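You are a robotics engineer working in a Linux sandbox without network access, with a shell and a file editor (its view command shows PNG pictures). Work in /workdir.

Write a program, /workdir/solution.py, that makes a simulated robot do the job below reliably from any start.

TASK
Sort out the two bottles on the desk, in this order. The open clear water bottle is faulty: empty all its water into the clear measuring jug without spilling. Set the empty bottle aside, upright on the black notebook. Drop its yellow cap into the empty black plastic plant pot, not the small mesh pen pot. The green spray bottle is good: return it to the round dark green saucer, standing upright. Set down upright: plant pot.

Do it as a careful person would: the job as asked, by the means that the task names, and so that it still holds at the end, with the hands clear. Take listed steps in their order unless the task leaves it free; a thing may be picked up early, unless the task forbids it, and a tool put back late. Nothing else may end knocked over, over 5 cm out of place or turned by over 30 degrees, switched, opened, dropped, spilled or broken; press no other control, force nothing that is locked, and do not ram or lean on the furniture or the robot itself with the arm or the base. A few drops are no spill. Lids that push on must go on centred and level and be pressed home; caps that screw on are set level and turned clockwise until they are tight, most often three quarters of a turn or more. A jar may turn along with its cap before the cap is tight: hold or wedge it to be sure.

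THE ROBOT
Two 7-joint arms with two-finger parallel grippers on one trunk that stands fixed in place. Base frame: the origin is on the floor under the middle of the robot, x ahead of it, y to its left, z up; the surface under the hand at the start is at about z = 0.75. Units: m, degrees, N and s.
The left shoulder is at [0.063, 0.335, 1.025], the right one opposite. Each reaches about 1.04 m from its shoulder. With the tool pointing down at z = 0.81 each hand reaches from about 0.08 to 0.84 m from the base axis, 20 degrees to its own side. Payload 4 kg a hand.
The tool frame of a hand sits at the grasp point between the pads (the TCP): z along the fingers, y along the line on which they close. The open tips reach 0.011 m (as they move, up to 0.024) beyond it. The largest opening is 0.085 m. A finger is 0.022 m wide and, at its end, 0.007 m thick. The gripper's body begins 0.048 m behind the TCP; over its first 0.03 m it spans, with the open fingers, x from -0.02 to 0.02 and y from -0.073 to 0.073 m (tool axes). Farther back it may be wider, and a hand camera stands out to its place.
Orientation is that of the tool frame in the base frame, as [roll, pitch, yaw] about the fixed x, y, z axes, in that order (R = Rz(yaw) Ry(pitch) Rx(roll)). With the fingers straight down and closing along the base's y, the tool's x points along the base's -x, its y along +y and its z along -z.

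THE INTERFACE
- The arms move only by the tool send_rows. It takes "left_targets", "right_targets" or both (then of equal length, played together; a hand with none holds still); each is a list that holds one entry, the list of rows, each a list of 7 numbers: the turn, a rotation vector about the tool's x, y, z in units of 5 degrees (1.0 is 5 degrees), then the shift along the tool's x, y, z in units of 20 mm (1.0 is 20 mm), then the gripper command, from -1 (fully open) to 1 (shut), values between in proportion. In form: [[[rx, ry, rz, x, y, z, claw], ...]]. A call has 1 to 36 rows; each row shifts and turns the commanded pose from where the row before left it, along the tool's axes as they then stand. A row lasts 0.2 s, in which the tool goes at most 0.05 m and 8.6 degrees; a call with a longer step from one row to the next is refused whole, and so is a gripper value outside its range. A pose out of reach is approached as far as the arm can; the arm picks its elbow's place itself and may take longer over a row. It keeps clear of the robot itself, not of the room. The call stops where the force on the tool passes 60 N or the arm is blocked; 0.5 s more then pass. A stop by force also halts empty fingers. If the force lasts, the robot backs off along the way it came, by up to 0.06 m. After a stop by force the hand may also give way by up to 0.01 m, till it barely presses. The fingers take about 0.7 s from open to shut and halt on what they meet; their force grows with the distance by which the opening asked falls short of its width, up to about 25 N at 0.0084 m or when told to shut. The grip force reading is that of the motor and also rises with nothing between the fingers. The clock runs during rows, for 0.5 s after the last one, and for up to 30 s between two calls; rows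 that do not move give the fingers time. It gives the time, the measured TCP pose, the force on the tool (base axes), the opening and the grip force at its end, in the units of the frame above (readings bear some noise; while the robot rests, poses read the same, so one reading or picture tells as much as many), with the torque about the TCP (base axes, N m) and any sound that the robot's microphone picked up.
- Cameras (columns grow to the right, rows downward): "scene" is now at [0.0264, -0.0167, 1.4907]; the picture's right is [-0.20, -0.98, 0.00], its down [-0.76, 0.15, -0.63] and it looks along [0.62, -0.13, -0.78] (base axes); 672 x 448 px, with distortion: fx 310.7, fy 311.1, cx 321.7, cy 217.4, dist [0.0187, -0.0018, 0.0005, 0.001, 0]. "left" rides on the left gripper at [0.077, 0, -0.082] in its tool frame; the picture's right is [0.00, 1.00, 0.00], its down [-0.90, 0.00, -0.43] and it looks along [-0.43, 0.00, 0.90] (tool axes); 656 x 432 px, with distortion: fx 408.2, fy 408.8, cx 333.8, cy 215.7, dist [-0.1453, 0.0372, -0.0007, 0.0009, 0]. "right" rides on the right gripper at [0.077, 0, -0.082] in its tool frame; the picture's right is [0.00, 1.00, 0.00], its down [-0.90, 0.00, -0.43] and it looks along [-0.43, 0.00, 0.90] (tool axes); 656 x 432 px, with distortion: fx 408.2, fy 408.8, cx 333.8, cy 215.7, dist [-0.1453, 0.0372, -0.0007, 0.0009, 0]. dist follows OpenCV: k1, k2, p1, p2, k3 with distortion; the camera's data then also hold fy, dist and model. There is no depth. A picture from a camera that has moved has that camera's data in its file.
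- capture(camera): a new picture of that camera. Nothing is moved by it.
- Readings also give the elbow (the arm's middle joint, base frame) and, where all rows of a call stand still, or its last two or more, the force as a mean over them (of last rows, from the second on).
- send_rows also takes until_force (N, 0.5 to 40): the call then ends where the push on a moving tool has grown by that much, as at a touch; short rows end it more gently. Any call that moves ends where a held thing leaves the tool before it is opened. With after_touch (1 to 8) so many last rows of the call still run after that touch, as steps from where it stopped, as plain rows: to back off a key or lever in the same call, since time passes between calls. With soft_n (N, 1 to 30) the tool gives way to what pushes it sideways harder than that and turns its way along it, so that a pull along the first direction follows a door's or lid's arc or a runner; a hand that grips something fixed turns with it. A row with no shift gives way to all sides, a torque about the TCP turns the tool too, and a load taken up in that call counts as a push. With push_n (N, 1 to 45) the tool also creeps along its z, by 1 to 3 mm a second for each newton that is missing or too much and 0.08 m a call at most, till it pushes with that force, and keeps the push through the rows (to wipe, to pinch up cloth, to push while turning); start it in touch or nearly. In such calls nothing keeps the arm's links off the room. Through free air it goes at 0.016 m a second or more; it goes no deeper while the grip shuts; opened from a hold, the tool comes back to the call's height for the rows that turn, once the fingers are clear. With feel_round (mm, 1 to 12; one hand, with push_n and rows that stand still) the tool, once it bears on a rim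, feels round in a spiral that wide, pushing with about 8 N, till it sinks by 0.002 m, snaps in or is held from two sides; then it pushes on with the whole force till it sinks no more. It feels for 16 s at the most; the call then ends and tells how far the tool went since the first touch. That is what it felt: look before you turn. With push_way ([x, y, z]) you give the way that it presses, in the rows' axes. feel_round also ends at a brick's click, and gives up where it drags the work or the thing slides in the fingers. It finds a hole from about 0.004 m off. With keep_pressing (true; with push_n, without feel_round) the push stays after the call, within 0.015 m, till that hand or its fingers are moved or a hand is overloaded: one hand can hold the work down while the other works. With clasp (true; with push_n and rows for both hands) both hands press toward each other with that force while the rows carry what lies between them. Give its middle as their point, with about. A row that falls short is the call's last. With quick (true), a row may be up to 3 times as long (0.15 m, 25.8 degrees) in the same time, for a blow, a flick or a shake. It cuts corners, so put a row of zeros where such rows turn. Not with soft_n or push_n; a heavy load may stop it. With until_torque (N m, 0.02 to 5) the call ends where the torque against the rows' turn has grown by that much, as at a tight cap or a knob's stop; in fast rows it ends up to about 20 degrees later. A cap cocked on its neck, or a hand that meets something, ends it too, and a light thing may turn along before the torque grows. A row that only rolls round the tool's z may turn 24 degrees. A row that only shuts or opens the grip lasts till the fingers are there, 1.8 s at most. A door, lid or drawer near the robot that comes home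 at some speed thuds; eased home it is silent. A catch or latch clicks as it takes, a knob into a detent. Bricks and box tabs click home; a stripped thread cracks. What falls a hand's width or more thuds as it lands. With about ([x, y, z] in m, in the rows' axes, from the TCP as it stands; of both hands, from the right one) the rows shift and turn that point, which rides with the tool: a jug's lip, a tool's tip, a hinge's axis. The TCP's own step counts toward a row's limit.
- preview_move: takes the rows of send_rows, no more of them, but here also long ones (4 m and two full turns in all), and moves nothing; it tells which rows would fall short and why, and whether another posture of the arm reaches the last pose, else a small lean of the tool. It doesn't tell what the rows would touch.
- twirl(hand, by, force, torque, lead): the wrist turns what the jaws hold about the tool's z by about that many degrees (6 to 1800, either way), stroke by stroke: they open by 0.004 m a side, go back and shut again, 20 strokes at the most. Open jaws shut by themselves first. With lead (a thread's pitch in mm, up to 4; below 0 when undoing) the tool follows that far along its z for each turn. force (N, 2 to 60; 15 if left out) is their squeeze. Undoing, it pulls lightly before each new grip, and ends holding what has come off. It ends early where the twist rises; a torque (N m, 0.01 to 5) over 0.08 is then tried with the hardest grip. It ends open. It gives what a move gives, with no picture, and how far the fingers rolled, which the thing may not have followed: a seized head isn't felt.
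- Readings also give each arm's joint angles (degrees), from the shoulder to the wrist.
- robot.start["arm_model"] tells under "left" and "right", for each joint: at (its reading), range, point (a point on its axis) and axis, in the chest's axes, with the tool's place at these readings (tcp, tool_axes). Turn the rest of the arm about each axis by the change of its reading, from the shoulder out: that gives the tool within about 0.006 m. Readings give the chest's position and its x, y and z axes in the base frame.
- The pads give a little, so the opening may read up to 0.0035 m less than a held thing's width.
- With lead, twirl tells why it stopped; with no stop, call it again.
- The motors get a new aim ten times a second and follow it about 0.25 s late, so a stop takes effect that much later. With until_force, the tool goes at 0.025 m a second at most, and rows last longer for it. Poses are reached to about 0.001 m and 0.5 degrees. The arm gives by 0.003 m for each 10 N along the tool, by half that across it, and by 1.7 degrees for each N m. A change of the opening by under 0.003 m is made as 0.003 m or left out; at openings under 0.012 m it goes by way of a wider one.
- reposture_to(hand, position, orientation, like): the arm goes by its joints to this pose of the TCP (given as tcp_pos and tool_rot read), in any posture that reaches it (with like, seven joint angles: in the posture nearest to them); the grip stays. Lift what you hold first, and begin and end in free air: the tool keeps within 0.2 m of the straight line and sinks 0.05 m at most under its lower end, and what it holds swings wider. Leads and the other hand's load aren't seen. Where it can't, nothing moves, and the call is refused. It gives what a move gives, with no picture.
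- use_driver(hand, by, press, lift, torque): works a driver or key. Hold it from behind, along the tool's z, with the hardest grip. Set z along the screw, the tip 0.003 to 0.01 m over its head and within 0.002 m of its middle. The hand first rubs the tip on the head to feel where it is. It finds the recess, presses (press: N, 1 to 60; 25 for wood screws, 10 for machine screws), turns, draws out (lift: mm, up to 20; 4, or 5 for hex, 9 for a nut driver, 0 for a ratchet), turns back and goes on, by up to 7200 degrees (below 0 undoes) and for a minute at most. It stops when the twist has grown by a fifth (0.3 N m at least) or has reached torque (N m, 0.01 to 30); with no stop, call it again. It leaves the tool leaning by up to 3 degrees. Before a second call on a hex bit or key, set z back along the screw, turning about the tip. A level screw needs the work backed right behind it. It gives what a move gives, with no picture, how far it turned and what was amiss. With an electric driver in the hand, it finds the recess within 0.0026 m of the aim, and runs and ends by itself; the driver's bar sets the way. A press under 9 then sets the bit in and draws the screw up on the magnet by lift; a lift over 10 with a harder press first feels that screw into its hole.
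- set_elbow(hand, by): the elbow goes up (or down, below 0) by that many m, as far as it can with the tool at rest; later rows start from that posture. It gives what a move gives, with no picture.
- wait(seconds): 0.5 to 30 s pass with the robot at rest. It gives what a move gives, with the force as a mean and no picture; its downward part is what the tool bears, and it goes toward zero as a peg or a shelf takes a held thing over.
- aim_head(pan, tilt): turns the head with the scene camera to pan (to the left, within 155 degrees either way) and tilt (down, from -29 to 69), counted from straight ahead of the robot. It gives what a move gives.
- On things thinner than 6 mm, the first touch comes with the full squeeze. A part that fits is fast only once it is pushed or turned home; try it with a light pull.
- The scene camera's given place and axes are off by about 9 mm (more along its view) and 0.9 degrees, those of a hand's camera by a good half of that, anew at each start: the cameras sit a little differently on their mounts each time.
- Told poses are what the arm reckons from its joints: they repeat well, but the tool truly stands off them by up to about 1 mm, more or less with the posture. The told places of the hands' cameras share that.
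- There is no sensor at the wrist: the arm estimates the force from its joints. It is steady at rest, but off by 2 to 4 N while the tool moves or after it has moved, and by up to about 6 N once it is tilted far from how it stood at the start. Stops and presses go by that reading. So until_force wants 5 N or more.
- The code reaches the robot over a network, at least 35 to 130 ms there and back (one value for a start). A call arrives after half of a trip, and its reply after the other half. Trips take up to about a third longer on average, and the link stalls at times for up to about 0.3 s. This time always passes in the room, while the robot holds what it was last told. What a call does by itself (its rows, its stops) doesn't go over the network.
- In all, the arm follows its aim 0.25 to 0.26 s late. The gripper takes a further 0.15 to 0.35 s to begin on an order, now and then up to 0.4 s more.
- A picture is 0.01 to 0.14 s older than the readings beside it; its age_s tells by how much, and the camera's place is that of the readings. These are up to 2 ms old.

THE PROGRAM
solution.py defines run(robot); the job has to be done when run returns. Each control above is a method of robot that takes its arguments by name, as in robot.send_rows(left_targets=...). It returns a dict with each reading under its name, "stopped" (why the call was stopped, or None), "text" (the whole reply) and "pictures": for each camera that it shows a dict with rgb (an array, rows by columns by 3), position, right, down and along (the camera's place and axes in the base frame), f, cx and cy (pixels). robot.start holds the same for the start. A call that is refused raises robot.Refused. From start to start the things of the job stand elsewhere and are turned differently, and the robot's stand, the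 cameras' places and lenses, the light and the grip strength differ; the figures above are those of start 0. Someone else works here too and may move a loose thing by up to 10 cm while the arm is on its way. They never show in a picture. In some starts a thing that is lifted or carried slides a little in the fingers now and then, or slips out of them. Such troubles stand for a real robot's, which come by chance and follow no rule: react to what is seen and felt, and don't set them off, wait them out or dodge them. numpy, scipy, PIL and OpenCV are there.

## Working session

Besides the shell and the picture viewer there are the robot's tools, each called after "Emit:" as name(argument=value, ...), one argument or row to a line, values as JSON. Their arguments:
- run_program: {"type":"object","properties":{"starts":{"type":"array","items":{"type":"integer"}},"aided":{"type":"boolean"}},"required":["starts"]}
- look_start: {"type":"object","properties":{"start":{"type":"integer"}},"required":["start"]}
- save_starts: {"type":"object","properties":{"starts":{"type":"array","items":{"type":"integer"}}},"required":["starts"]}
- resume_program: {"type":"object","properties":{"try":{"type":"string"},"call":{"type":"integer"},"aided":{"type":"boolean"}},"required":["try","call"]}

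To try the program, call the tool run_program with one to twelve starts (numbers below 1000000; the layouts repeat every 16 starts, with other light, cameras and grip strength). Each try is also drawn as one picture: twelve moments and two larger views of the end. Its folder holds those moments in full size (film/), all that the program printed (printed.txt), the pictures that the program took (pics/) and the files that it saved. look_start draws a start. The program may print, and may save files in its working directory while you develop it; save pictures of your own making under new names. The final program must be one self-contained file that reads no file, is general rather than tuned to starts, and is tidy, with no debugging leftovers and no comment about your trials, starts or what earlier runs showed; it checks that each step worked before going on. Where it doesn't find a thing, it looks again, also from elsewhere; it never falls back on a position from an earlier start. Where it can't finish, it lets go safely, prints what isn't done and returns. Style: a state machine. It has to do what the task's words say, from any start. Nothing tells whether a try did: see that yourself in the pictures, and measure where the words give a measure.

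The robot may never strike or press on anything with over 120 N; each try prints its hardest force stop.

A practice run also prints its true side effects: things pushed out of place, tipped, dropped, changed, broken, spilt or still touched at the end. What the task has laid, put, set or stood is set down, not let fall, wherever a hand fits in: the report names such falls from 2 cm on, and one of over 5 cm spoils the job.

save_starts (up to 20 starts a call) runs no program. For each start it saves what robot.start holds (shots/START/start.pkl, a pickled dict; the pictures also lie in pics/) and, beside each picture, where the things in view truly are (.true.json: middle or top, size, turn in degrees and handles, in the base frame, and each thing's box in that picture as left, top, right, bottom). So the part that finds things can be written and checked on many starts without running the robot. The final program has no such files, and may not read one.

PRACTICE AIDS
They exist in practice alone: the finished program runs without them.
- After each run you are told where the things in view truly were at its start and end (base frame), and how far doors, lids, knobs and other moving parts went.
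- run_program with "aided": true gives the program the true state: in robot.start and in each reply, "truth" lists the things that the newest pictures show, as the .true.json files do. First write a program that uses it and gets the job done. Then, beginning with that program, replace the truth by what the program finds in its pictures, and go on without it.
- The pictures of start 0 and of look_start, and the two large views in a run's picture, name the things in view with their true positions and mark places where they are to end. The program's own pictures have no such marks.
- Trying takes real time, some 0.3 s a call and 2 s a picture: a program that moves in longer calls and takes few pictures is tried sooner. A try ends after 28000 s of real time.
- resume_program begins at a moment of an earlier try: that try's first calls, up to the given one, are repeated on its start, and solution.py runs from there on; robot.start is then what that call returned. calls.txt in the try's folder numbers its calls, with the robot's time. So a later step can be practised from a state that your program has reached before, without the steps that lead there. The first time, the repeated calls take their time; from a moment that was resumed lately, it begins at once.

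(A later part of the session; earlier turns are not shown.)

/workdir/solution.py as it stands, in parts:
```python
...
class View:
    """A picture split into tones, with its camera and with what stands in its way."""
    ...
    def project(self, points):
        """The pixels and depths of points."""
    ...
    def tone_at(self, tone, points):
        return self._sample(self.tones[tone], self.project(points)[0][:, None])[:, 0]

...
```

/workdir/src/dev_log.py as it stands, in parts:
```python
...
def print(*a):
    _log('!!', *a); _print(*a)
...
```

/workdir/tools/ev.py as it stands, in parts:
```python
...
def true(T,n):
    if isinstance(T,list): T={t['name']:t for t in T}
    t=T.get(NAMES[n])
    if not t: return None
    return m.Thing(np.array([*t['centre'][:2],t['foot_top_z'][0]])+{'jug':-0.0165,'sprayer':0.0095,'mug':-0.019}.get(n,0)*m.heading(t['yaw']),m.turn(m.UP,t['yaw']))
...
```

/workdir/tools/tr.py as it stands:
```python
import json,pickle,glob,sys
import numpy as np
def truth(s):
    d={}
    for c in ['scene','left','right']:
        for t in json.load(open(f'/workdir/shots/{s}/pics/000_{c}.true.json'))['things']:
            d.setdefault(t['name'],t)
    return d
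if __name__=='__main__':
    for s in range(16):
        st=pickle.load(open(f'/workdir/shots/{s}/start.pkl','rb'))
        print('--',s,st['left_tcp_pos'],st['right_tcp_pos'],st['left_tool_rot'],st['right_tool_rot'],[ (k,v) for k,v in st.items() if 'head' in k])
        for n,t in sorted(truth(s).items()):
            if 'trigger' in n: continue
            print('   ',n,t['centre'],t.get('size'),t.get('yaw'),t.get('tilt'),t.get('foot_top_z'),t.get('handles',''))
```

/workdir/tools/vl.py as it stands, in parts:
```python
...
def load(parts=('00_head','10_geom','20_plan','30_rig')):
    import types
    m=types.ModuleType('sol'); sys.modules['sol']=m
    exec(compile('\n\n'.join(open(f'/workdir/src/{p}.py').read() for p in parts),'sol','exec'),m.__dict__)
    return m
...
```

View /workdir/view/b.jpg

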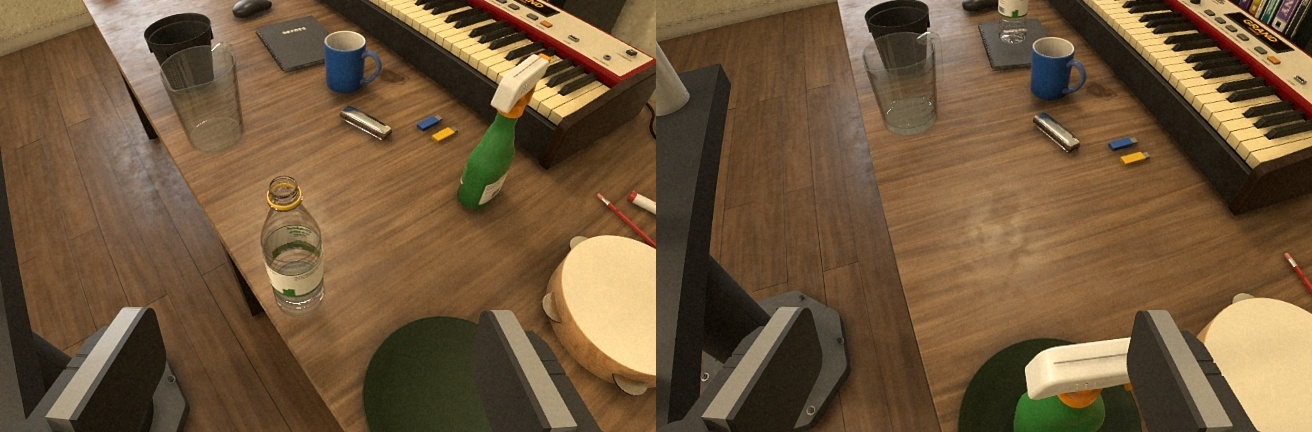

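Emit:
run_program(
  starts=[124,125,126,127,128,129,130,131,132,133,134,135],
  aided=false,
)

```text
start 124: the program ran to its end; ended at 261 s after 156 calls; force stops 0; side effects: none; picture: runs/020_start124/film.png
truly, at the start (base frame, m): water bottle middle [0.658, -0.256, 0.856], turned -135.0 degrees; water jug middle [0.603, 0.044, 0.822], turned -121.0 degrees; song notebook middle [0.823, 0.196, 0.756], turned 7.0 degrees; lid middle [0.62, 0.37, 0.756], turned -90.0 degrees; plastic plant pot middle [0.503, 0.273, 0.81], turned -6.0 degrees; plant mister middle [0.862, -0.476, 0.862], turned -157.0 degrees; plant saucer middle [0.538, -0.564, 0.76], turned 168.0 degrees
truly, at the end (base frame, m): water bottle middle [0.828, 0.202, 0.869], turned -109.0 degrees; water jug middle [0.603, 0.044, 0.822], turned -121.0 degrees; song notebook middle [0.823, 0.196, 0.756], turned 7.0 degrees; lid middle [0.5, 0.27, 0.76], turned -90.0 degrees; plastic plant pot middle [0.503, 0.273, 0.81], turned -6.0 degrees; plant mister middle [0.548, -0.553, 0.867], turned -150.0 degrees; plant saucer middle [0.538, -0.564, 0.76], turned 168.0 degrees; plant mister trigger middle [0.575, -0.537, 0.935], turned to -0.0 degrees (shut 0.0, open 20.0)
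truly, parts that move: b three piano key turns from 0 (shut) to 2 (open) degrees: -0 at the start, -0 to -0 on the way, -0 at the end; a three piano key turns from 0 (shut) to 2 (open) degrees: -0 at the start, -0 to -0 on the way, -0 at the end; c four piano key turns from 0 (shut) to 2 (open) degrees: -0 at the start, -0 to -0 on the way, -0 at the end; g three piano key turns from 0 (shut) to 2 (open) degrees: -0 at the start, -0 to -0 on the way, -0 at the end; d four piano key turns from 0 (shut) to 2 (open) degrees: -0 at the start, -0 to -0 on the way, -0 at the end; f three piano key turns from 0 (shut) to 2 (open) degrees: -0 at the start, -0 to -0 on the way, -0 at the end; plant mister trigger turns from 0 (shut) to 20 (open) degrees: -0 at the start, -0 to -0 on the way, -0 at the end; b five piano key turns from 0 (shut) to 2 (open) degrees: -0 at the start, -0 to -0 on the way, -0 at the end

start 125: the program ran to its end; ended at 254 s after 152 calls; force stops 0; side effects: none; picture: runs/020_start125/film.png
truly, at the start (base frame, m): water bottle middle [0.426, -0.038, 0.856], turned -119.0 degrees; water jug middle [0.536, 0.122, 0.822], turned -62.0 degrees; song notebook middle [0.734, 0.329, 0.756], turned -5.0 degrees; lid middle [0.57, 0.47, 0.756], turned -90.0 degrees; plastic plant pot middle [0.442, 0.421, 0.81], turned 171.0 degrees; plant mister middle [0.724, -0.336, 0.862], turned -22.0 degrees; plant saucer middle [0.525, -0.237, 0.76], turned -110.0 degrees
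truly, at the end (base frame, m): water bottle middle [0.738, 0.332, 0.869], turned -94.0 degrees; water jug middle [0.536, 0.122, 0.822], turned -62.0 degrees; song notebook middle [0.734, 0.329, 0.756], turned -5.0 degrees; lid middle [0.449, 0.426, 0.76], turned -132.0 degrees; plastic plant pot middle [0.442, 0.421, 0.81], turned 171.0 degrees; plant mister middle [0.513, -0.232, 0.867], turned -15.0 degrees; plant saucer middle [0.525, -0.237, 0.76], turned -110.0 degrees; plant mister trigger middle [0.483, -0.224, 0.935], turned to -0.0 degrees (shut 0.0, open 20.0); tambourine middle [0.755, -0.54, 0.774], turned -90.0 degrees; computer mouse middle [0.75, 0.5, 0.769], turned -82.0 degrees
truly, parts that move: plant mister trigger turns from 0 (shut) to 20 (open) degrees: -0 at the start, -0 to -0 on the way, -0 at the end; alt key slides from 0 (shut) to 2 (open) mm: -0 at the start, -0 to -0 on the way, -0 at the end; function key slides from 0 (shut) to 2 (open) mm: -0 at the start, -0 to -0 on the way, -0 at the end; control key slides from 0 (shut) to 2 (open) mm: -0 at the start, -0 to -0 on the way, -0 at the end; space key slides from 0 (shut) to 2 (open) mm: -0 at the start, -0 to -0 on the way, -0 at the end; left shift key slides from 0 (shut) to 2 (open) mm: -0 at the start, -0 to -0 on the way, -0 at the end; left arrow key slides from 0 (shut) to 2 (open) mm: -0 at the start, -0 to -0 on the way, -0 at the end; caps lock key slides from 0 (shut) to 2 (open) mm: -0 at the start, -0 to -0 on the way, -0 at the end

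start 126: the program ran to its end; ended at 262 s after 154 calls; force stops 0; side effects: none; picture: runs/020_start126/film.png
truly, at the start (base frame, m): water bottle middle [0.471, -0.332, 0.856], turned 76.0 degrees; water jug middle [0.507, -0.019, 0.822], turned 146.0 degrees; song notebook middle [0.74, 0.205, 0.756], turned 10.0 degrees; lid middle [0.57, 0.37, 0.756], turned -90.0 degrees; plastic plant pot middle [0.444, 0.309, 0.81], turned -93.0 degrees; plant mister middle [0.814, -0.325, 0.862], turned 135.0 degrees; plant saucer middle [0.482, -0.568, 0.76], turned -12.0 degrees
truly, at the end (base frame, m): water bottle middle [0.743, 0.209, 0.869], turned 155.0 degrees; water jug middle [0.507, -0.019, 0.822], turned 146.0 degrees; song notebook middle [0.74, 0.205, 0.756], turned 10.0 degrees; lid middle [0.443, 0.308, 0.76], turned -130.0 degrees; plastic plant pot middle [0.444, 0.309, 0.81], turned -93.0 degrees; plant mister middle [0.474, -0.578, 0.867], turned 75.0 degrees; plant saucer middle [0.482, -0.568, 0.76], turned -12.0 degrees; plant mister trigger middle [0.466, -0.607, 0.935], turned to -0.0 degrees (shut 0.0, open 20.0); tambourine middle [0.755, -0.641, 0.774], turned -90.0 degrees
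truly, parts that move: plant mister trigger turns from 0 (shut) to 20 (open) degrees: -0 at the start, -0 to -0 on the way, -0 at the end; g three piano key turns from 0 (shut) to 2 (open) degrees: -0 at the start, -0 to -0 on the way, -0 at the end; f three piano key turns from 0 (shut) to 2 (open) degrees: -0 at the start, -0 to -0 on the way, -0 at the end; a three piano key turns from 0 (shut) to 2 (open) degrees: -0 at the start, -0 to -0 on the way, -0 at the end; e three piano key turns from 0 (shut) to 2 (open) degrees: -0 at the start, -0 to -0 on the way, -0 at the end; d three piano key turns from 0 (shut) to 2 (open) degrees: -0 at the start, -0 to -0 on the way, -0 at the end; b three piano key turns from 0 (shut) to 2 (open) degrees: -0 at the start, -0 to -0 on the way, -0 at the end; c three piano key turns from 0 (shut) to 2 (open) degrees: -0 at the start, -0 to -0 on the way, -0 at the end

start 127: the program ran to its end; ended at 268 s after 161 calls; force stops 0; side effects: none; picture: runs/020_start127/film.png
truly, at the start (base frame, m): water bottle middle [0.607, -0.075, 0.856], turned -146.0 degrees; water jug middle [0.611, 0.093, 0.822], turned 104.0 degrees; song notebook middle [0.81, 0.23, 0.756], turned -10.0 degrees; lid middle [0.62, 0.42, 0.756], turned -90.0 degrees; plastic plant pot middle [0.517, 0.279, 0.81], turned -172.0 degrees; plant mister middle [0.823, -0.38, 0.862], turned -165.0 degrees; plant saucer middle [0.572, -0.298, 0.76], turned 88.0 degrees
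truly, at the end (base frame, m): water bottle middle [0.814, 0.236, 0.869], turned 173.0 degrees; water jug middle [0.611, 0.093, 0.822], turned 104.0 degrees; song notebook middle [0.81, 0.23, 0.756], turned -10.0 degrees; lid middle [0.517, 0.276, 0.76], turned -106.0 degrees; plastic plant pot middle [0.517, 0.279, 0.81], turned -172.0 degrees; plant mister middle [0.577, -0.293, 0.867], turned -134.0 degrees; plant saucer middle [0.572, -0.298, 0.76], turned 88.0 degrees; plant mister trigger middle [0.598, -0.271, 0.935], turned to -0.0 degrees (shut 0.0, open 20.0)
truly, parts that move: f four piano key turns from 0 (shut) to 2 (open) degrees: -0 at the start, -0 to -0 on the way, -0 at the end; e four piano key turns from 0 (shut) to 2 (open) degrees: -0 at the start, -0 to -0 on the way, -0 at the end; d four piano key turns from 0 (shut) to 2 (open) degrees: -0 at the start, -0 to -0 on the way, -0 at the end; g four piano key turns from 0 (shut) to 2 (open) degrees: -0 at the start, -0 to -0 on the way, -0 at the end; c four piano key turns from 0 (shut) to 2 (open) degrees: -0 at the start, -0 to -0 on the way, -0 at the end; a four piano key turns from 0 (shut) to 2 (open) degrees: -0 at the start, -0 to -0 on the way, -0 at the end; b three piano key turns from 0 (shut) to 2 (open) degrees: -0 at the start, -0 to -0 on the way, -0 at the end; b four piano key turns from 0 (shut) to 2 (open) degrees: -0 at the start, -0 to -0 on the way, -0 at the end

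start 128: the program ran to its end; ended at 336 s after 197 calls; force stops 0; side effects: none; picture: runs/020_start128/film.png
truly, at the start (base frame, m): water bottle middle [0.576, -0.103, 0.856], turned 54.0 degrees; water jug middle [0.526, 0.12, 0.822], turned -134.0 degrees; song notebook middle [0.76, 0.28, 0.756], turned -10.0 degrees; lid middle [0.57, 0.47, 0.756], turned -90.0 degrees; plastic plant pot middle [0.554, 0.331, 0.81], turned 122.0 degrees; plant mister middle [0.643, -0.216, 0.862], turned 16.0 degrees; plant saucer middle [0.48, -0.55, 0.76], turned -94.0 degrees; plant mister trigger middle [0.613, -0.225, 0.93], turned to -0.0 degrees (shut 0.0, open 20.0)
truly, at the end (base frame, m): water bottle middle [0.76, 0.287, 0.869], turned -6.0 degrees; water jug middle [0.526, 0.12, 0.822], turned -134.0 degrees; song notebook middle [0.76, 0.28, 0.756], turned -10.0 degrees; lid middle [0.552, 0.33, 0.76], turned -116.0 degrees; plastic plant pot middle [0.554, 0.331, 0.81], turned 122.0 degrees; plant mister middle [0.476, -0.549, 0.867], turned -15.0 degrees; plant saucer middle [0.48, -0.55, 0.76], turned -94.0 degrees; plant mister trigger middle [0.447, -0.541, 0.935], turned to -0.0 degrees (shut 0.0, open 20.0); tambourine middle [0.755, -0.541, 0.774], turned -90.0 degrees; computer mouse middle [0.75, 0.5, 0.769], turned -82.0 degrees
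truly, parts that move: plant mister trigger turns from 0 (shut) to 20 (open) degrees: -0 at the start, -0 to -0 on the way, -0 at the end; b five piano key turns from 0 (shut) to 2 (open) degrees: -0 at the start, -0 to -0 on the way, -0 at the end; c six piano key turns from 0 (shut) to 2 (open) degrees: -0 at the start, -0 to -0 on the way, -0 at the end; d six piano key turns from 0 (shut) to 2 (open) degrees: -0 at the start, -0 to -0 on the way, -0 at the end; a five piano key turns from 0 (shut) to 2 (open) degrees: -0 at the start, -0 to -0 on the way, -0 at the end; e six piano key turns from 0 (shut) to 2 (open) degrees: -0 at the start, -0 to -0 on the way, -0 at the end; b three piano key turns from 0 (shut) to 2 (open) degrees: -0 at the start, -0 to -0 on the way, -0 at the end; c four piano key turns from 0 (shut) to 2 (open) degrees: -0 at the start, -0 to -0 on the way, -0 at the end
take_cap: the left hand was stopped: stopped in row 12 (left hand): the held thing left the tool; the commanded pose is now the measured one

start 129: the program ran to its end; ended at 262 s after 155 calls; force stops 0; side effects: none; picture: runs/020_start129/film.png
truly, at the start (base frame, m): water bottle middle [0.554, -0.264, 0.856], turned -17.0 degrees; water jug middle [0.5, 0.084, 0.822], turned 83.0 degrees; song notebook middle [0.777, 0.307, 0.756], turned 26.0 degrees; lid middle [0.62, 0.47, 0.756], turned -90.0 degrees; plastic plant pot middle [0.553, 0.314, 0.81], turned -148.0 degrees; plant mister middle [0.808, -0.217, 0.862], turned -157.0 degrees; plant saucer middle [0.522, -0.545, 0.76], turned -101.0 degrees
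truly, at the end (base frame, m): water bottle middle [0.783, 0.315, 0.869], turned 42.0 degrees; water jug middle [0.5, 0.084, 0.822], turned 83.0 degrees; song notebook middle [0.777, 0.307, 0.756], turned 26.0 degrees; lid middle [0.553, 0.311, 0.76], turned -107.0 degrees; plastic plant pot middle [0.553, 0.314, 0.81], turned -148.0 degrees; plant mister middle [0.531, -0.538, 0.867], turned -165.0 degrees; plant saucer middle [0.522, -0.545, 0.76], turned -101.0 degrees; plant mister trigger middle [0.561, -0.53, 0.935], turned to -0.0 degrees (shut 0.0, open 20.0)
truly, parts that move: plant mister trigger turns from 0 (shut) to 20 (open) degrees: -0 at the start, -0 to -0 on the way, -0 at the end; g four piano key turns from 0 (shut) to 2 (open) degrees: -0 at the start, -0 to -0 on the way, -0 at the end; f four piano key turns from 0 (shut) to 2 (open) degrees: -0 at the start, -0 to -0 on the way, -0 at the end; a four piano key turns from 0 (shut) to 2 (open) degrees: -0 at the start, -0 to -0 on the way, -0 at the end; e four piano key turns from 0 (shut) to 2 (open) degrees: -0 at the start, -0 to -0 on the way, -0 at the end; f three piano key turns from 0 (shut) to 2 (open) degrees: -0 at the start, -0 to -0 on the way, -0 at the end; g three piano key turns from 0 (shut) to 2 (open) degrees: -0 at the start, -0 to -0 on the way, -0 at the end; e three piano key turns from 0 (shut) to 2 (open) degrees: -0 at the start, -0 to -0 on the way, -0 at the end

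start 130: the program ran to its end; ended at 250 s after 152 calls; force stops 0; side effects: none; picture: runs/020_start130/film.png
truly, at the start (base frame, m): water bottle middle [0.532, -0.213, 0.856], turned -56.0 degrees; water jug middle [0.512, 0.091, 0.822], turned -119.0 degrees; song notebook middle [0.758, 0.217, 0.756], turned -103.0 degrees; lid middle [0.62, 0.42, 0.756], turned -90.0 degrees; plastic plant pot middle [0.496, 0.329, 0.81], turned -128.0 degrees; plant mister middle [0.727, -0.414, 0.862], turned -141.0 degrees; plant saucer middle [0.522, -0.594, 0.76], turned -111.0 degrees; plant mister trigger middle [0.75, -0.394, 0.93], turned to -0.0 degrees (shut 0.0, open 20.0)
truly, at the end (base frame, m): water bottle middle [0.757, 0.218, 0.869], turned -59.0 degrees; water jug middle [0.512, 0.091, 0.822], turned -119.0 degrees; song notebook middle [0.758, 0.217, 0.756], turned -103.0 degrees; lid middle [0.496, 0.329, 0.76], turned -130.0 degrees; plastic plant pot middle [0.496, 0.329, 0.81], turned -128.0 degrees; plant mister middle [0.533, -0.582, 0.867], turned -135.0 degrees; plant saucer middle [0.522, -0.594, 0.759], turned -111.0 degrees; plant mister trigger middle [0.554, -0.56, 0.935], turned to -0.0 degrees (shut 0.0, open 20.0)
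truly, parts that move: plant mister trigger turns from 0 (shut) to 20 (open) degrees: -0 at the start, -0 to -0 on the way, -0 at the end; a three piano key turns from 0 (shut) to 2 (open) degrees: -0 at the start, -0 to -0 on the way, -0 at the end; g three piano key turns from 0 (shut) to 2 (open) degrees: -0 at the start, -0 to -0 on the way, -0 at the end; b three piano key turns from 0 (shut) to 2 (open) degrees: -0 at the start, -0 to -0 on the way, -0 at the end; f three piano key turns from 0 (shut) to 2 (open) degrees: -0 at the start, -0 to -0 on the way, -0 at the end; c four piano key turns from 0 (shut) to 2 (open) degrees: -0 at the start, -0 to -0 on the way, -0 at the end; d four piano key turns from 0 (shut) to 2 (open) degrees: -0 at the start, -0 to -0 on the way, -0 at the end; e three piano key turns from 0 (shut) to 2 (open) degrees: -0 at the start, -0 to -0 on the way, -0 at the end

start 131: the program ran to its end; ended at 829 s after 355 calls; force stops 0; side effects: none; picture: runs/020_start131/film.png
truly, at the start (base frame, m): water bottle middle [0.659, -0.204, 0.856], turned -64.0 degrees; water jug middle [0.595, -0.038, 0.822], turned -5.0 degrees; song notebook middle [0.824, 0.277, 0.756], turned 68.0 degrees; lid middle [0.67, 0.42, 0.756], turned -90.0 degrees; plastic plant pot middle [0.544, 0.293, 0.81], turned 16.0 degrees; plant mister middle [0.764, -0.29, 0.862], turned 57.0 degrees; plant saucer middle [0.562, -0.444, 0.76], turned -179.0 degrees; plant mister trigger middle [0.748, -0.316, 0.93], turned to -0.0 degrees (shut 0.0, open 20.0)
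truly, at the end (base frame, m): water bottle middle [0.823, 0.292, 0.869], turned -27.0 degrees; water jug middle [0.595, -0.038, 0.822], turned -5.0 degrees; song notebook middle [0.824, 0.277, 0.756], turned 68.0 degrees; lid middle [0.726, 0.756, 0.756], turned -10.0 degrees; plastic plant pot middle [0.544, 0.293, 0.81], turned 16.0 degrees; plant mister middle [0.764, -0.29, 0.862], turned 57.0 degrees; plant saucer middle [0.562, -0.444, 0.76], turned -179.0 degrees; plant mister trigger middle [0.748, -0.316, 0.93], turned to -0.0 degrees (shut 0.0, open 20.0)
truly, parts that move: plant mister trigger turns from 0 (shut) to 20 (open) degrees: -0 at the start, -0 to -0 on the way, -0 at the end; b three piano key turns from 0 (shut) to 2 (open) degrees: -0 at the start, -0 to -0 on the way, -0 at the end; c four piano key turns from 0 (shut) to 2 (open) degrees: -0 at the start, -0 to -0 on the way, -0 at the end; a three piano key turns from 0 (shut) to 2 (open) degrees: -0 at the start, -0 to -0 on the way, -0 at the end; d four piano key turns from 0 (shut) to 2 (open) degrees: -0 at the start, -0 to -0 on the way, -0 at the end; g three piano key turns from 0 (shut) to 2 (open) degrees: -0 at the start, -0 to -0 on the way, -0 at the end; e four piano key turns from 0 (shut) to 2 (open) degrees: -0 at the start, -0 to -0 on the way, -0 at the end; f four piano key turns from 0 (shut) to 2 (open) degrees: -0 at the start, -0 to -0 on the way, -0 at the end
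drop_cap: the left hand was stopped: stopped in row 5 (left hand): the held thing left the tool; the commanded pose is now the measured one
take_cap: the left hand was stopped: stopped in row 7 (left hand): the held thing left the tool; the commanded pose is now the measured one
survey: the cap is not to be found
survey: the cap is not to be found
survey: the cap is not to be found
survey: the cap is not to be found
survey: the cap is not to be found
survey: the cap is not to be found
Not done: drop the cap into the plant pot.
Not done: stand the spray bottle on the saucer.

start 132: the program ran to its end; ended at 266 s after 160 calls; force stops 0; side effects: none; picture: runs/020_start132/film.png
truly, at the start (base frame, m): water bottle middle [0.457, -0.07, 0.856], turned -90.0 degrees; water jug middle [0.573, 0.068, 0.822], turned -2.0 degrees; song notebook middle [0.784, 0.233, 0.756], turned 168.0 degrees; lid middle [0.62, 0.42, 0.756], turned -90.0 degrees; plastic plant pot middle [0.513, 0.241, 0.81], turned 20.0 degrees; plant mister middle [0.765, -0.254, 0.862], turned -176.0 degrees; plant saucer middle [0.507, -0.336, 0.76], turned -4.0 degrees
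truly, at the end (base frame, m): water bottle middle [0.782, 0.243, 0.869], turned -55.0 degrees; water jug middle [0.573, 0.068, 0.822], turned -2.0 degrees; song notebook middle [0.784, 0.233, 0.756], turned 168.0 degrees; plastic plant pot middle [0.513, 0.241, 0.81], turned 20.0 degrees; plant mister middle [0.516, -0.334, 0.867], turned -179.0 degrees; plant saucer middle [0.507, -0.336, 0.76], turned -4.0 degrees; plant mister trigger middle [0.547, -0.334, 0.935], turned to -0.0 degrees (shut 0.0, open 20.0)
truly, parts that move: plant mister trigger turns from 0 (shut) to 20 (open) degrees: -0 at the start, -0 to -0 on the way, -0 at the end; g three piano key turns from 0 (shut) to 2 (open) degrees: -0 at the start, -0 to -0 on the way, -0 at the end; a three piano key turns from 0 (shut) to 2 (open) degrees: -0 at the start, -0 to -0 on the way, -0 at the end; f three piano key turns from 0 (shut) to 2 (open) degrees: -0 at the start, -0 to -0 on the way, -0 at the end; b three piano key turns from 0 (shut) to 2 (open) degrees: -0 at the start, -0 to -0 on the way, -0 at the end; e three piano key turns from 0 (shut) to 2 (open) degrees: -0 at the start, -0 to -0 on the way, -0 at the end; c four piano key turns from 0 (shut) to 2 (open) degrees: -0 at the start, -0 to -0 on the way, -0 at the end; d three piano key turns from 0 (shut) to 2 (open) degrees: -0 at the start, -0 to -0 on the way, -0 at the end

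start 133: the program ran to its end; ended at 294 s after 179 calls; force stops 0; side effects: none; picture: runs/020_start133/film.png
truly, at the start (base frame, m): water bottle middle [0.569, -0.227, 0.856], turned 141.0 degrees; water jug middle [0.493, 0.09, 0.822], turned -60.0 degrees; song notebook middle [0.714, 0.303, 0.756], turned -5.0 degrees; lid middle [0.57, 0.47, 0.756], turned -90.0 degrees; plastic plant pot middle [0.469, 0.356, 0.81], turned 108.0 degrees; plant mister middle [0.664, -0.346, 0.862], turned 35.0 degrees; plant saucer middle [0.499, -0.57, 0.76], turned 110.0 degrees; plant mister trigger middle [0.639, -0.363, 0.93], turned to -0.0 degrees (shut 0.0, open 20.0)
truly, at the end (base frame, m): water bottle middle [0.713, 0.311, 0.869], turned 131.0 degrees; water jug middle [0.493, 0.09, 0.822], turned -60.0 degrees; song notebook middle [0.714, 0.303, 0.756], turned -5.0 degrees; lid middle [0.447, 0.373, 0.76], turned 70.0 degrees; plastic plant pot middle [0.469, 0.356, 0.81], turned 108.0 degrees; plant mister middle [0.489, -0.567, 0.867], turned 0.0 degrees; plant saucer middle [0.499, -0.57, 0.76], turned 110.0 degrees; plant mister trigger middle [0.458, -0.567, 0.935], turned to -0.0 degrees (shut 0.0, open 20.0); computer mouse middle [0.75, 0.5, 0.769], turned -82.0 degrees
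truly, parts that move: plant mister trigger turns from 0 (shut) to 20 (open) degrees: -0 at the start, -0 to -0 on the way, -0 at the end; a four piano key turns from 0 (shut) to 2 (open) degrees: -0 at the start, -0 to -0 on the way, -0 at the end; b four piano key turns from 0 (shut) to 2 (open) degrees: -0 at the start, -0 to -0 on the way, -0 at the end; g four piano key turns from 0 (shut) to 2 (open) degrees: -0 at the start, -0 to -0 on the way, -0 at the end; c five piano key turns from 0 (shut) to 2 (open) degrees: -0 at the start, -0 to -0 on the way, -0 at the end; g six piano key turns from 0 (shut) to 2 (open) degrees: -0 at the start, -0 to -0 on the way, -0 at the end; f six piano key turns from 0 (shut) to 2 (open) degrees: -0 at the start, -0 to -0 on the way, -0 at the end; a six piano key turns from 0 (shut) to 2 (open) degrees: -0 at the start, -0 to -0 on the way, -0 at the end
take_cap: the left hand was stopped: stopped in row 13 (left hand): the held thing left the tool; the commanded pose is now the measured one

start 134: the program ran to its end; ended at 274 s after 162 calls; force stops 0; side effects: none; picture: runs/020_start134/film.png
truly, at the start (base frame, m): water bottle middle [0.598, -0.265, 0.856], turned 83.0 degrees; water jug middle [0.555, 0.136, 0.822], turned 109.0 degrees; song notebook middle [0.86, 0.28, 0.756], turned -10.0 degrees; lid middle [0.67, 0.47, 0.756], turned -90.0 degrees; plastic plant pot middle [0.54, 0.393, 0.81], turned -111.0 degrees; plant mister middle [0.752, -0.295, 0.862], turned 0.0 degrees; plant saucer middle [0.622, -0.476, 0.76], turned 106.0 degrees
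truly, at the end (base frame, m): water bottle middle [0.863, 0.289, 0.869], turned 148.0 degrees; water jug middle [0.555, 0.136, 0.822], turned 109.0 degrees; song notebook middle [0.86, 0.28, 0.756], turned -10.0 degrees; lid middle [0.54, 0.394, 0.76], turned -131.0 degrees; plastic plant pot middle [0.54, 0.393, 0.81], turned -111.0 degrees; plant mister middle [0.613, -0.474, 0.867], turned 0.0 degrees; plant saucer middle [0.622, -0.476, 0.76], turned 106.0 degrees; plant mister trigger middle [0.582, -0.474, 0.935], turned to -0.0 degrees (shut 0.0, open 20.0)
truly, parts that move: plant mister trigger turns from 0 (shut) to 20 (open) degrees: -0 at the start, -0 to -0 on the way, -0 at the end; g three piano key turns from 0 (shut) to 2 (open) degrees: -0 at the start, -0 to -0 on the way, -0 at the end; a three piano key turns from 0 (shut) to 2 (open) degrees: -0 at the start, -0 to -0 on the way, -0 at the end; f three piano key turns from 0 (shut) to 2 (open) degrees: -0 at the start, -0 to -0 on the way, -0 at the end; b three piano key turns from 0 (shut) to 2 (open) degrees: -0 at the start, -0 to -0 on the way, -0 at the end; e three piano key turns from 0 (shut) to 2 (open) degrees: -0 at the start, -0 to -0 on the way, -0 at the end; c four piano key turns from 0 (shut) to 2 (open) degrees: -0 at the start, -0 to -0 on the way, -0 at the end; d three piano key turns from 0 (shut) to 2 (open) degrees: -0 at the start, -0 to -0 on the way, -0 at the end

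start 135: the program ran to its end; ended at 290 s after 165 calls; force stops 0; side effects: none; picture: runs/020_start135/film.png
truly, at the start (base frame, m): water bottle middle [0.45, -0.033, 0.856], turned 114.0 degrees; water jug middle [0.503, 0.143, 0.822], turned -127.0 degrees; song notebook middle [0.732, 0.291, 0.756], turned -95.0 degrees; lid middle [0.57, 0.42, 0.756], turned -90.0 degrees; plastic plant pot middle [0.445, 0.331, 0.81], turned 93.0 degrees; plant mister middle [0.792, -0.315, 0.862], turned -24.0 degrees; plant saucer middle [0.478, -0.375, 0.76], turned -136.0 degrees
truly, at the end (base frame, m): water bottle middle [0.731, 0.284, 0.869], turned 159.0 degrees; water jug middle [0.503, 0.143, 0.822], turned -127.0 degrees; song notebook middle [0.732, 0.291, 0.756], turned -95.0 degrees; lid middle [0.445, 0.331, 0.76], turned -130.0 degrees; plastic plant pot middle [0.445, 0.331, 0.81], turned 93.0 degrees; plant mister middle [0.47, -0.364, 0.867], turned -60.0 degrees; plant saucer middle [0.478, -0.375, 0.76], turned -136.0 degrees; plant mister trigger middle [0.455, -0.338, 0.935], turned to -0.0 degrees (shut 0.0, open 20.0)
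truly, parts that move: plant mister trigger turns from 0 (shut) to 20 (open) degrees: -0 at the start, -0 to -0 on the way, -0 at the end; b two piano key turns from 0 (shut) to 2 (open) degrees: -0 at the start, -0 to -0 on the way, -0 at the end; c three piano key turns from 0 (shut) to 2 (open) degrees: -0 at the start, -0 to -0 on the way, -0 at the end; a two piano key turns from 0 (shut) to 2 (open) degrees: -0 at the start, -0 to -0 on the way, -0 at the end; d three piano key turns from 0 (shut) to 2 (open) degrees: -0 at the start, -0 to -0 on the way, -0 at the end; g two piano key turns from 0 (shut) to 2 (open) degrees: -0 at the start, -0 to -0 on the way, -0 at the end; e three piano key turns from 0 (shut) to 2 (open) degrees: -0 at the start, -0 to -0 on the way, -0 at the end; c four piano key turns from 0 (shut) to 2 (open) degrees: -0 at the start, -0 to -0 on the way, -0 at the end
```

View /workdir/runs/020_start131/film.png

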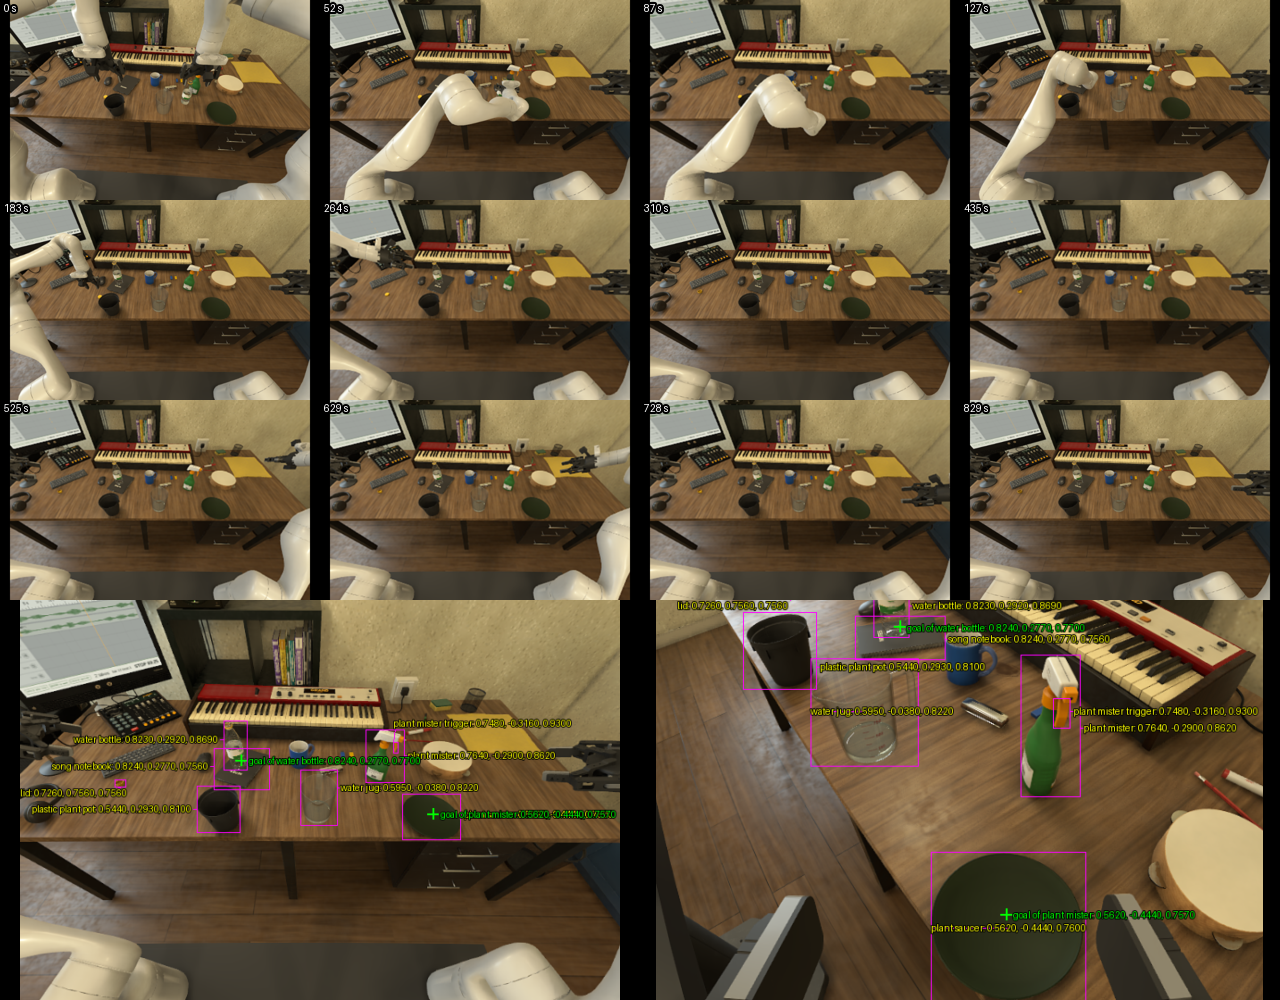

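```bash
cd /workdir && cp solution.py old/solution_020.py && cp -r src old/src_020 && python3 - <<'E'
import json,glob,numpy as np,cv2,sys,os
sys.path.insert(0,'.')
from solution import *
cap=np.array([[0.726,0.756,0.756]])
out=[]
for f in sorted(glob.glob('runs/020_start131/pics/*.json'))[75:140]:
    c=json.load(open(f)); c['rgb']=cv2.imread(f[:-4]+'png')[...,::-1]
    v=View(c); u,d=v.project(cap)
    if 0<u[0,0]<650 and 0<u[0,1]<430: out.append('%s %s %.2f y%.2f'%(os.path.basename(f)[:-5],u[0].astype(int),d[0],v.tone_at('yellow',cap)[0]))
print(' | '.join(out))
names={}
for f in glob.glob('shots/*/pics/*.true.json'):
    for t in json.load(open(f))['things']:
        if 'key' not in t['name'] or 'keyboard' in t['name']: names.setdefault(t['name'],[]).append([*t['centre'],*t['size'],t['yaw']])
for k,v in names.items():
    v=np.array(v); print(k,len(v),v[:,:3].min(0),v[:,:3].max(0),v[0,3:])
E
```

```text
218_scene [107 200] 1.01 y0.06 | 253_scene [107 200] 1.01 y0.02 | 291_scene [107 200] 1.01 y0.01 | 325_scene [107 200] 1.01 y0.04 | 360_scene [107 200] 1.01 y0.02Traceback (most recent call last):
  File "<stdin>", line 14, in <module>
KeyError: 'size'
```

```bash
cd /workdir && python3 - <<'E'
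import json,glob,numpy as np,cv2,sys,os
sys.path.insert(0,'.')
from solution import *
f='runs/020_start131/pics/218_scene.json'
c=json.load(open(f)); im=cv2.imread(f[:-4]+'png'); c['rgb']=im[...,::-1]; v=View(c)
S=4; big=cv2.resize(im[20:300,0:300],None,fx=S,fy=S,interpolation=cv2.INTER_CUBIC)
big=(255*(big/255.)**0.75).astype(np.uint8)
for x in np.arange(0.4,1.21,0.1):
    for y in np.arange(0.3,1.31,0.1):
        u=((v.project(np.array([[x,y,.75]]))[0][0]-(0,20))*S).astype(int)
        cv2.circle(big,tuple(u.tolist()),2,(0,255,255),-1)
        if round(x*10)%2==0 and round(y*10)%2==1: cv2.putText(big,'%.1f,%.1f'%(x,y),tuple((u+(3,-3)).tolist()),0,0.45,(0,255,0),1)
cv2.imwrite('view/b.jpg',big,[1,85])
names={}
for f in glob.glob('shots/*/pics/*.true.json'):
    for t in json.load(open(f))['things']:
        if 'size' in t and ('key' not in t['name'] or 'keyboard' in t['name']): names.setdefault(t['name'],[]).append([*t['centre'],*t['size'],t['yaw']])
for k,v in names.items():
    v=np.array(v); print(k,len(v),v[:,:3].min(0),v[:,:3].max(0),v[0,3:])
E
```

```text
water bottle 48 [ 0.426 -0.332  0.856] [ 0.703 -0.033  0.856] [  0.064   0.064   0.213 -64.   ]
water jug 48 [ 0.493 -0.038  0.822] [0.611 0.173 0.822] [ 0.173  0.12   0.145 -5.   ]
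song notebook 48 [0.714 0.196 0.756] [0.86  0.329 0.756] [1.55e-01 2.10e-01 1.30e-02 6.80e+01]
lid 45 [0.57  0.37  0.756] [0.67  0.47  0.756] [ 3.2e-02  3.2e-02  1.3e-02 -9.0e+01]
plastic plant pot 48 [0.442 0.239 0.81 ] [0.598 0.421 0.81 ] [ 0.13  0.13  0.12 16.  ]
plant mister 48 [ 0.643 -0.476  0.862] [ 0.884 -0.216  0.862] [9.90e-02 5.20e-02 2.25e-01 5.70e+01]
plant saucer 48 [ 0.478 -0.603  0.76 ] [ 0.622 -0.237  0.76 ] [ 1.96e-01  1.91e-01  1.90e-02 -1.79e+02]
```

View /workdir/view/b.jpg

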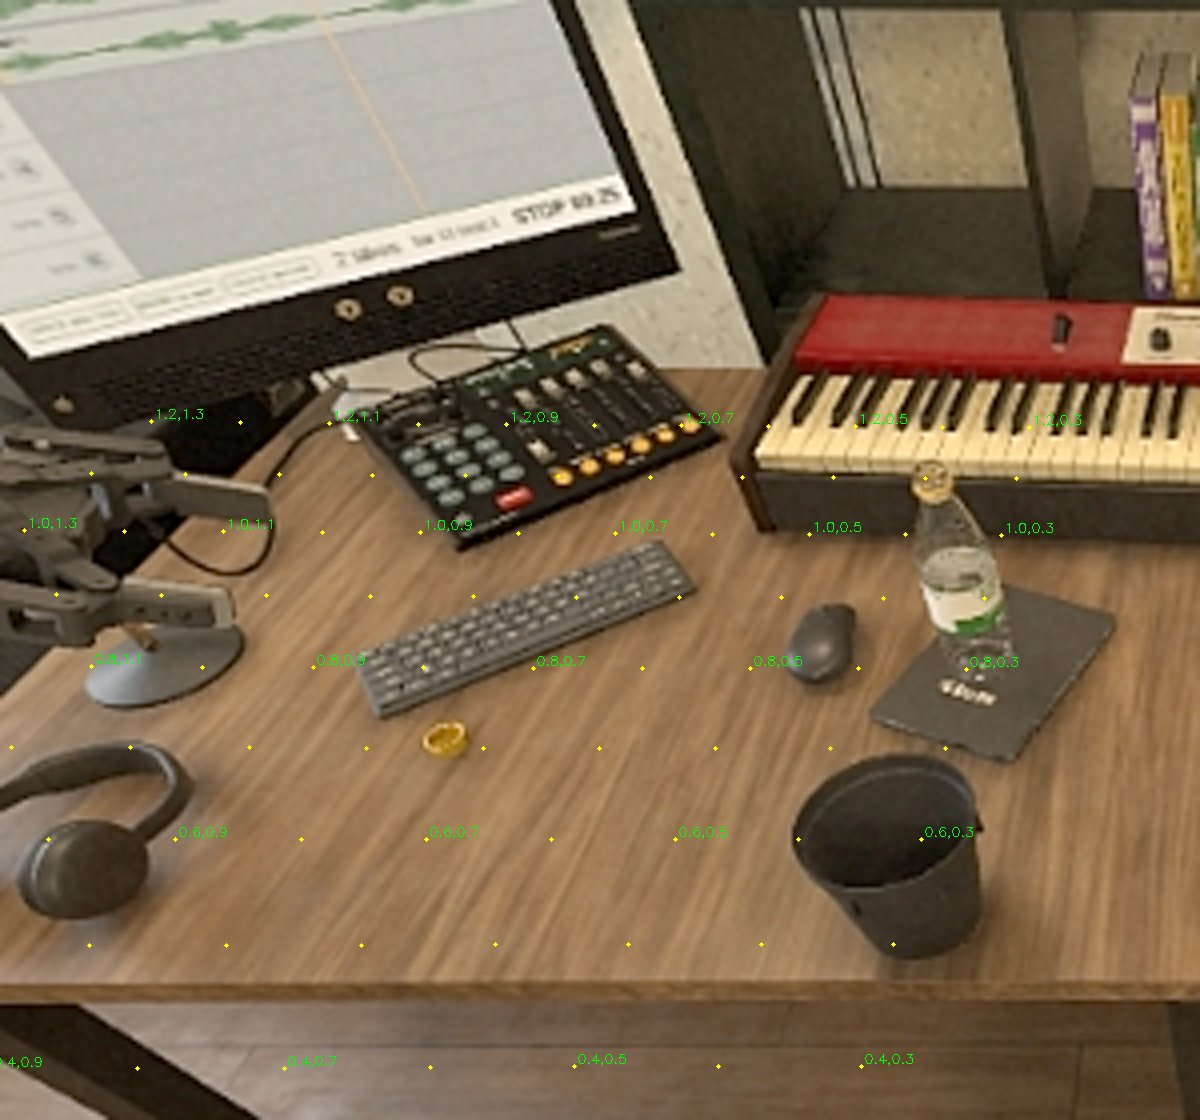

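```bash
cd /workdir && cat src/dev_trouble.py && cat tools/ev.py && sed -n 60,140p tools/fake.py
```

```text
# ---- development: make the program's own hand let go, or mislead its belief, to test the recovery
_FIRED = set(); _DROPS = ('stand_sprayer',) + ('stand_bottle',) * ('bottle' in _MODE)
_plain_getattr = _Spy.__getattr__
def _troubled(self, name):
    call = _plain_getattr(self, name)
    if name != 'send_rows' or 'drop' not in _MODE: return call
    def f(**a):
        st = _STATE[0]; key = 'left_targets' if 'left_targets' in a else 'right_targets'; rows = a[key][0]
        rng = np.random.default_rng(int(abs(self.start['left_tcp_pos'][0]) * 1e4))
        if st in _DROPS and st not in _FIRED and len(rows) > 3:
            _FIRED.add(st)
            k = int(rng.integers(1, max(2, min(len(rows) - 3, 14 if st == 'stand_bottle' else 6))))
            new = [list(r) for r in rows[:k]]
            if st == 'stand_sprayer':
                d = rng.normal(size=2); d *= 1.4 / np.linalg.norm(d)
                new += [[*d.tolist(), 0, 0, 0, 0, 1.0]] * 4
            new += [[*r[:6], -1.0] for r in rows[k:k + 3]] + [[0, 0, 0, 0, 0, 0, -1.0]] * 5
            call(**{key: [new]})
            r = dict(call(**{key: [[[0, 0, 0, 0, 0, 0, 1.0]]]})); r['stopped'] = 'TEST DROP'
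            return r
        return call(**a)
    return f
_Spy.__getattr__ = _troubled
_survey = Job.survey
def _misled(self):
    nxt = _survey(self)
    if 'shift' in _MODE:
        rng = np.random.default_rng(int(abs(self.rig.robot.start['left_tcp_pos'][0]) * 1e4) + len(_FIRED) + 17 * len(self.done))
        names = [n for n in {'take_bottle': ('bottle', 'jug', 'notebook'), 'take_cap': ('cap', 'pot'), 'take_sprayer': ('sprayer', 'saucer')}.get(nxt, ()) if n not in _FIRED and n in self.things]
        if names and nxt not in _FIRED:
            n = names[rng.integers(len(names))]; _FIRED.update((n, nxt))
            d = rng.uniform(0.05, 0.1) * heading(rng.uniform(0, 360))
            self.things[n] = Thing(self.things[n].foot + d, self.things[n].axes); _log('!! TEST SHIFT', n, d)
    return nxt
Job.survey = _misled
if 'resume' in _MODE:
    _job_init = Job.__init__
    def _resumed(self, robot):
        first = _pickle.load(open('/workdir/shots/0/start.pkl', 'rb'))
        start = dict(robot.start); start.setdefault('arm_model', first['arm_model']); start.setdefault('chest position', first['chest position'])
        start['pictures'] = {c: robot._r.capture(camera=c)['pictures'][c] for c in CAMERAS}
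        robot.start = start
        _job_init(self, robot); self.done = {'pour', 'bottle', 'cap'}
    Job.__init__ = _resumed
if 'only' in _MODE:
    TRIES = 3
    _job_init2 = Job.__init__
    def _only(self, robot):
        _job_init2(self, robot); self.done = {'pour', 'bottle', 'cap'}
    Job.__init__ = _only
    _stands = Job.stands_on_goal
    Job.stands_on_goal = lambda self, name: name == 'bottle' or _stands(self, name)
import sys,time; sys.path.insert(0,'tools')
from vl import *
m=load(('00_head','10_geom','20_plan','30_rig','40_vision'))
np.set_printoptions(precision=2,suppress=True,linewidth=200)
def startpic(D,c):
    j=json.load(open(D['dir']+f'/pics/000_{c}.json')); j['rgb']=cv2.imread(D['dir']+f'/pics/000_{c}.png')[:,:,::-1].copy(); return j
class R:
    def __init__(s,D): s.start=dict(D['start'],pictures={c:startpic(D,c) for c in ('scene','left','right')})
def true(T,n):
    if isinstance(T,list): T={t['name']:t for t in T}
    t=T.get(NAMES[n])
    if not t: return None
    return m.Thing(np.array([*t['centre'][:2],t['foot_top_z'][0]])+{'jug':-0.0165,'sprayer':0.0095,'mug':-0.019}.get(n,0)*m.heading(t['yaw']),m.turn(m.UP,t['yaw']))
class Replay:
    """Eyes on recorded pictures."""
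    def __init__(s,run):
        s.D=shots(run); s.S=s.D['shots']; s.rig=m.Rig(R(s.D)); s.eyes=m.Eyes(s.rig); s.queue=[]
        s.rig.picture=lambda c:pic(s.queue.pop(0))
    def view(s,k):
        s.rig.readings=s.S[k]['readings']; s.queue=[s.S[k]]; return s.eyes.view(s.S[k]['camera'])
    def all(s,k=0):
        s.rig.readings=s.S[k]['readings']; s.queue=s.S[k:k+3]; return s.eyes.all_views()
    def truth(s,*ks): return {t['name']:t for k in ks for t in s.S[k]['truth']}
LAST=[]
_fit=m.fit
def fit(*a,**k):
    r=_fit(*a,**k); LAST.append(r[1]); return r
m.fit=fit
def err(f,t,n):
    sc='/'.join('%.2f'%x for x in LAST); LAST.clear()
    if f is None: return 'NONE '+sc
    if t is None: return '? '+sc
    d=1000*(f.foot-t.foot); y=''
    dy=m.bearing(f.axes[:,0])-m.bearing(t.axes[:,0])
    if n=='sprayer': y=' y%+d'%((dy+180)%360-180)
    if n=='notebook': y=' y%+d'%((dy+90)%180-90)
    return '%+d,%+d %s%s%s'%(d[0],d[1],sc,y,'' if f.upright else ' FALLEN')
if __name__=='__main__':
    for r in sys.argv[1:] or RUNS[1:]:
        t0=time.time(); P=Replay(r); V=P.all(); T=P.truth(0,1,2); LAST.clear()
        print(r,'cal %.1fs'%(time.time()-t0),*[(e*[1000,1000,1000,1,1,1]).round(1) for e in P.eyes.mounts.values()])
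        print('  ',' | '.join(n[:4]+' '+err(P.eyes.find(n,V),true(T,n),n) for n in m.LOOKS),'%.1fs'%(time.time()-t0))
                        T=m.Thing(f,Rot.from_euler('ZYZ',[yaw,90,s.rng.choice([90,-90])],degrees=True).as_matrix() if H.name!='cap' else np.eye(3))
                        if all(.46<T.at(z)[0]<.88 and all(m.apart(T.at(z),o.foot)>.035+RAD[j] for j,o in s.W.items() if j not in (H.name,'saucer','notebook','cap')) for z in (0,.07,.14,.21)): break
                    s.W[H.name]=T; s.log.append('drop %s yaw %d'%(f[:2].round(2),yaw)); return s.out('left the tool')
        return s.out()
    def reposture_to(s,hand,like,**k): s.st['t']+=2.5; s.q[hand]=np.radians(like); return s.out()
    def aim_head(s,**k): return s.out()
    def wait(s,**k): return s.out()
class Eyes(m.Eyes):
    def __init__(s,rig): s.rig=rig; s.things={}; s.hunch=np.array([.6,.3,.75]); rig.robot.eyes=s
    def view(s,c): return None
    def all_views(s): return [None]*3
    def find(s,name,views,reach=None):
        W=s.rig.robot.W
        if name not in W or name=='cap' and s.cap_in_pot(0): return None
        t=W[name]; s.things[name]=m.Thing(t.foot.copy(),t.axes.copy()); return s.things[name]
    def cap_in_pot(s,v): W=s.rig.robot.W; return m.apart(W['cap'].foot,W['pot'].foot)<.04
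    def as_held(s,hold,pose,views): return hold
    def has_moved(s,n,v): return m.apart(s.things[n].foot,s.rig.robot.W[n].foot)>.03
    def water_came(s,a,b): return True
m.Eyes=Eyes
if __name__=='__main__':
    for n in map(int,sys.argv[2:]):
        F=Fake(n,sys.argv[1]); t0=time.time(); job=F.job=m.Job(F); m.print=lambda *a:F.log.append('!!'+' '.join(map(str,a)))
        pt=job.plan_take
        def plan(name):
            p=pt(name); F.log.append('%s %s %.2f'%(name[:3],' '.join(str(w.label).replace(' ','') for w,_ in (p.story[0][0],p.story[0][3])),p.ease[0])); return p
        job.plan_take=plan; job.run()
        print(n,'t%d cpu%d'%(F.st['t'],time.time()-t0),' | '.join(F.log),flush=True)
```

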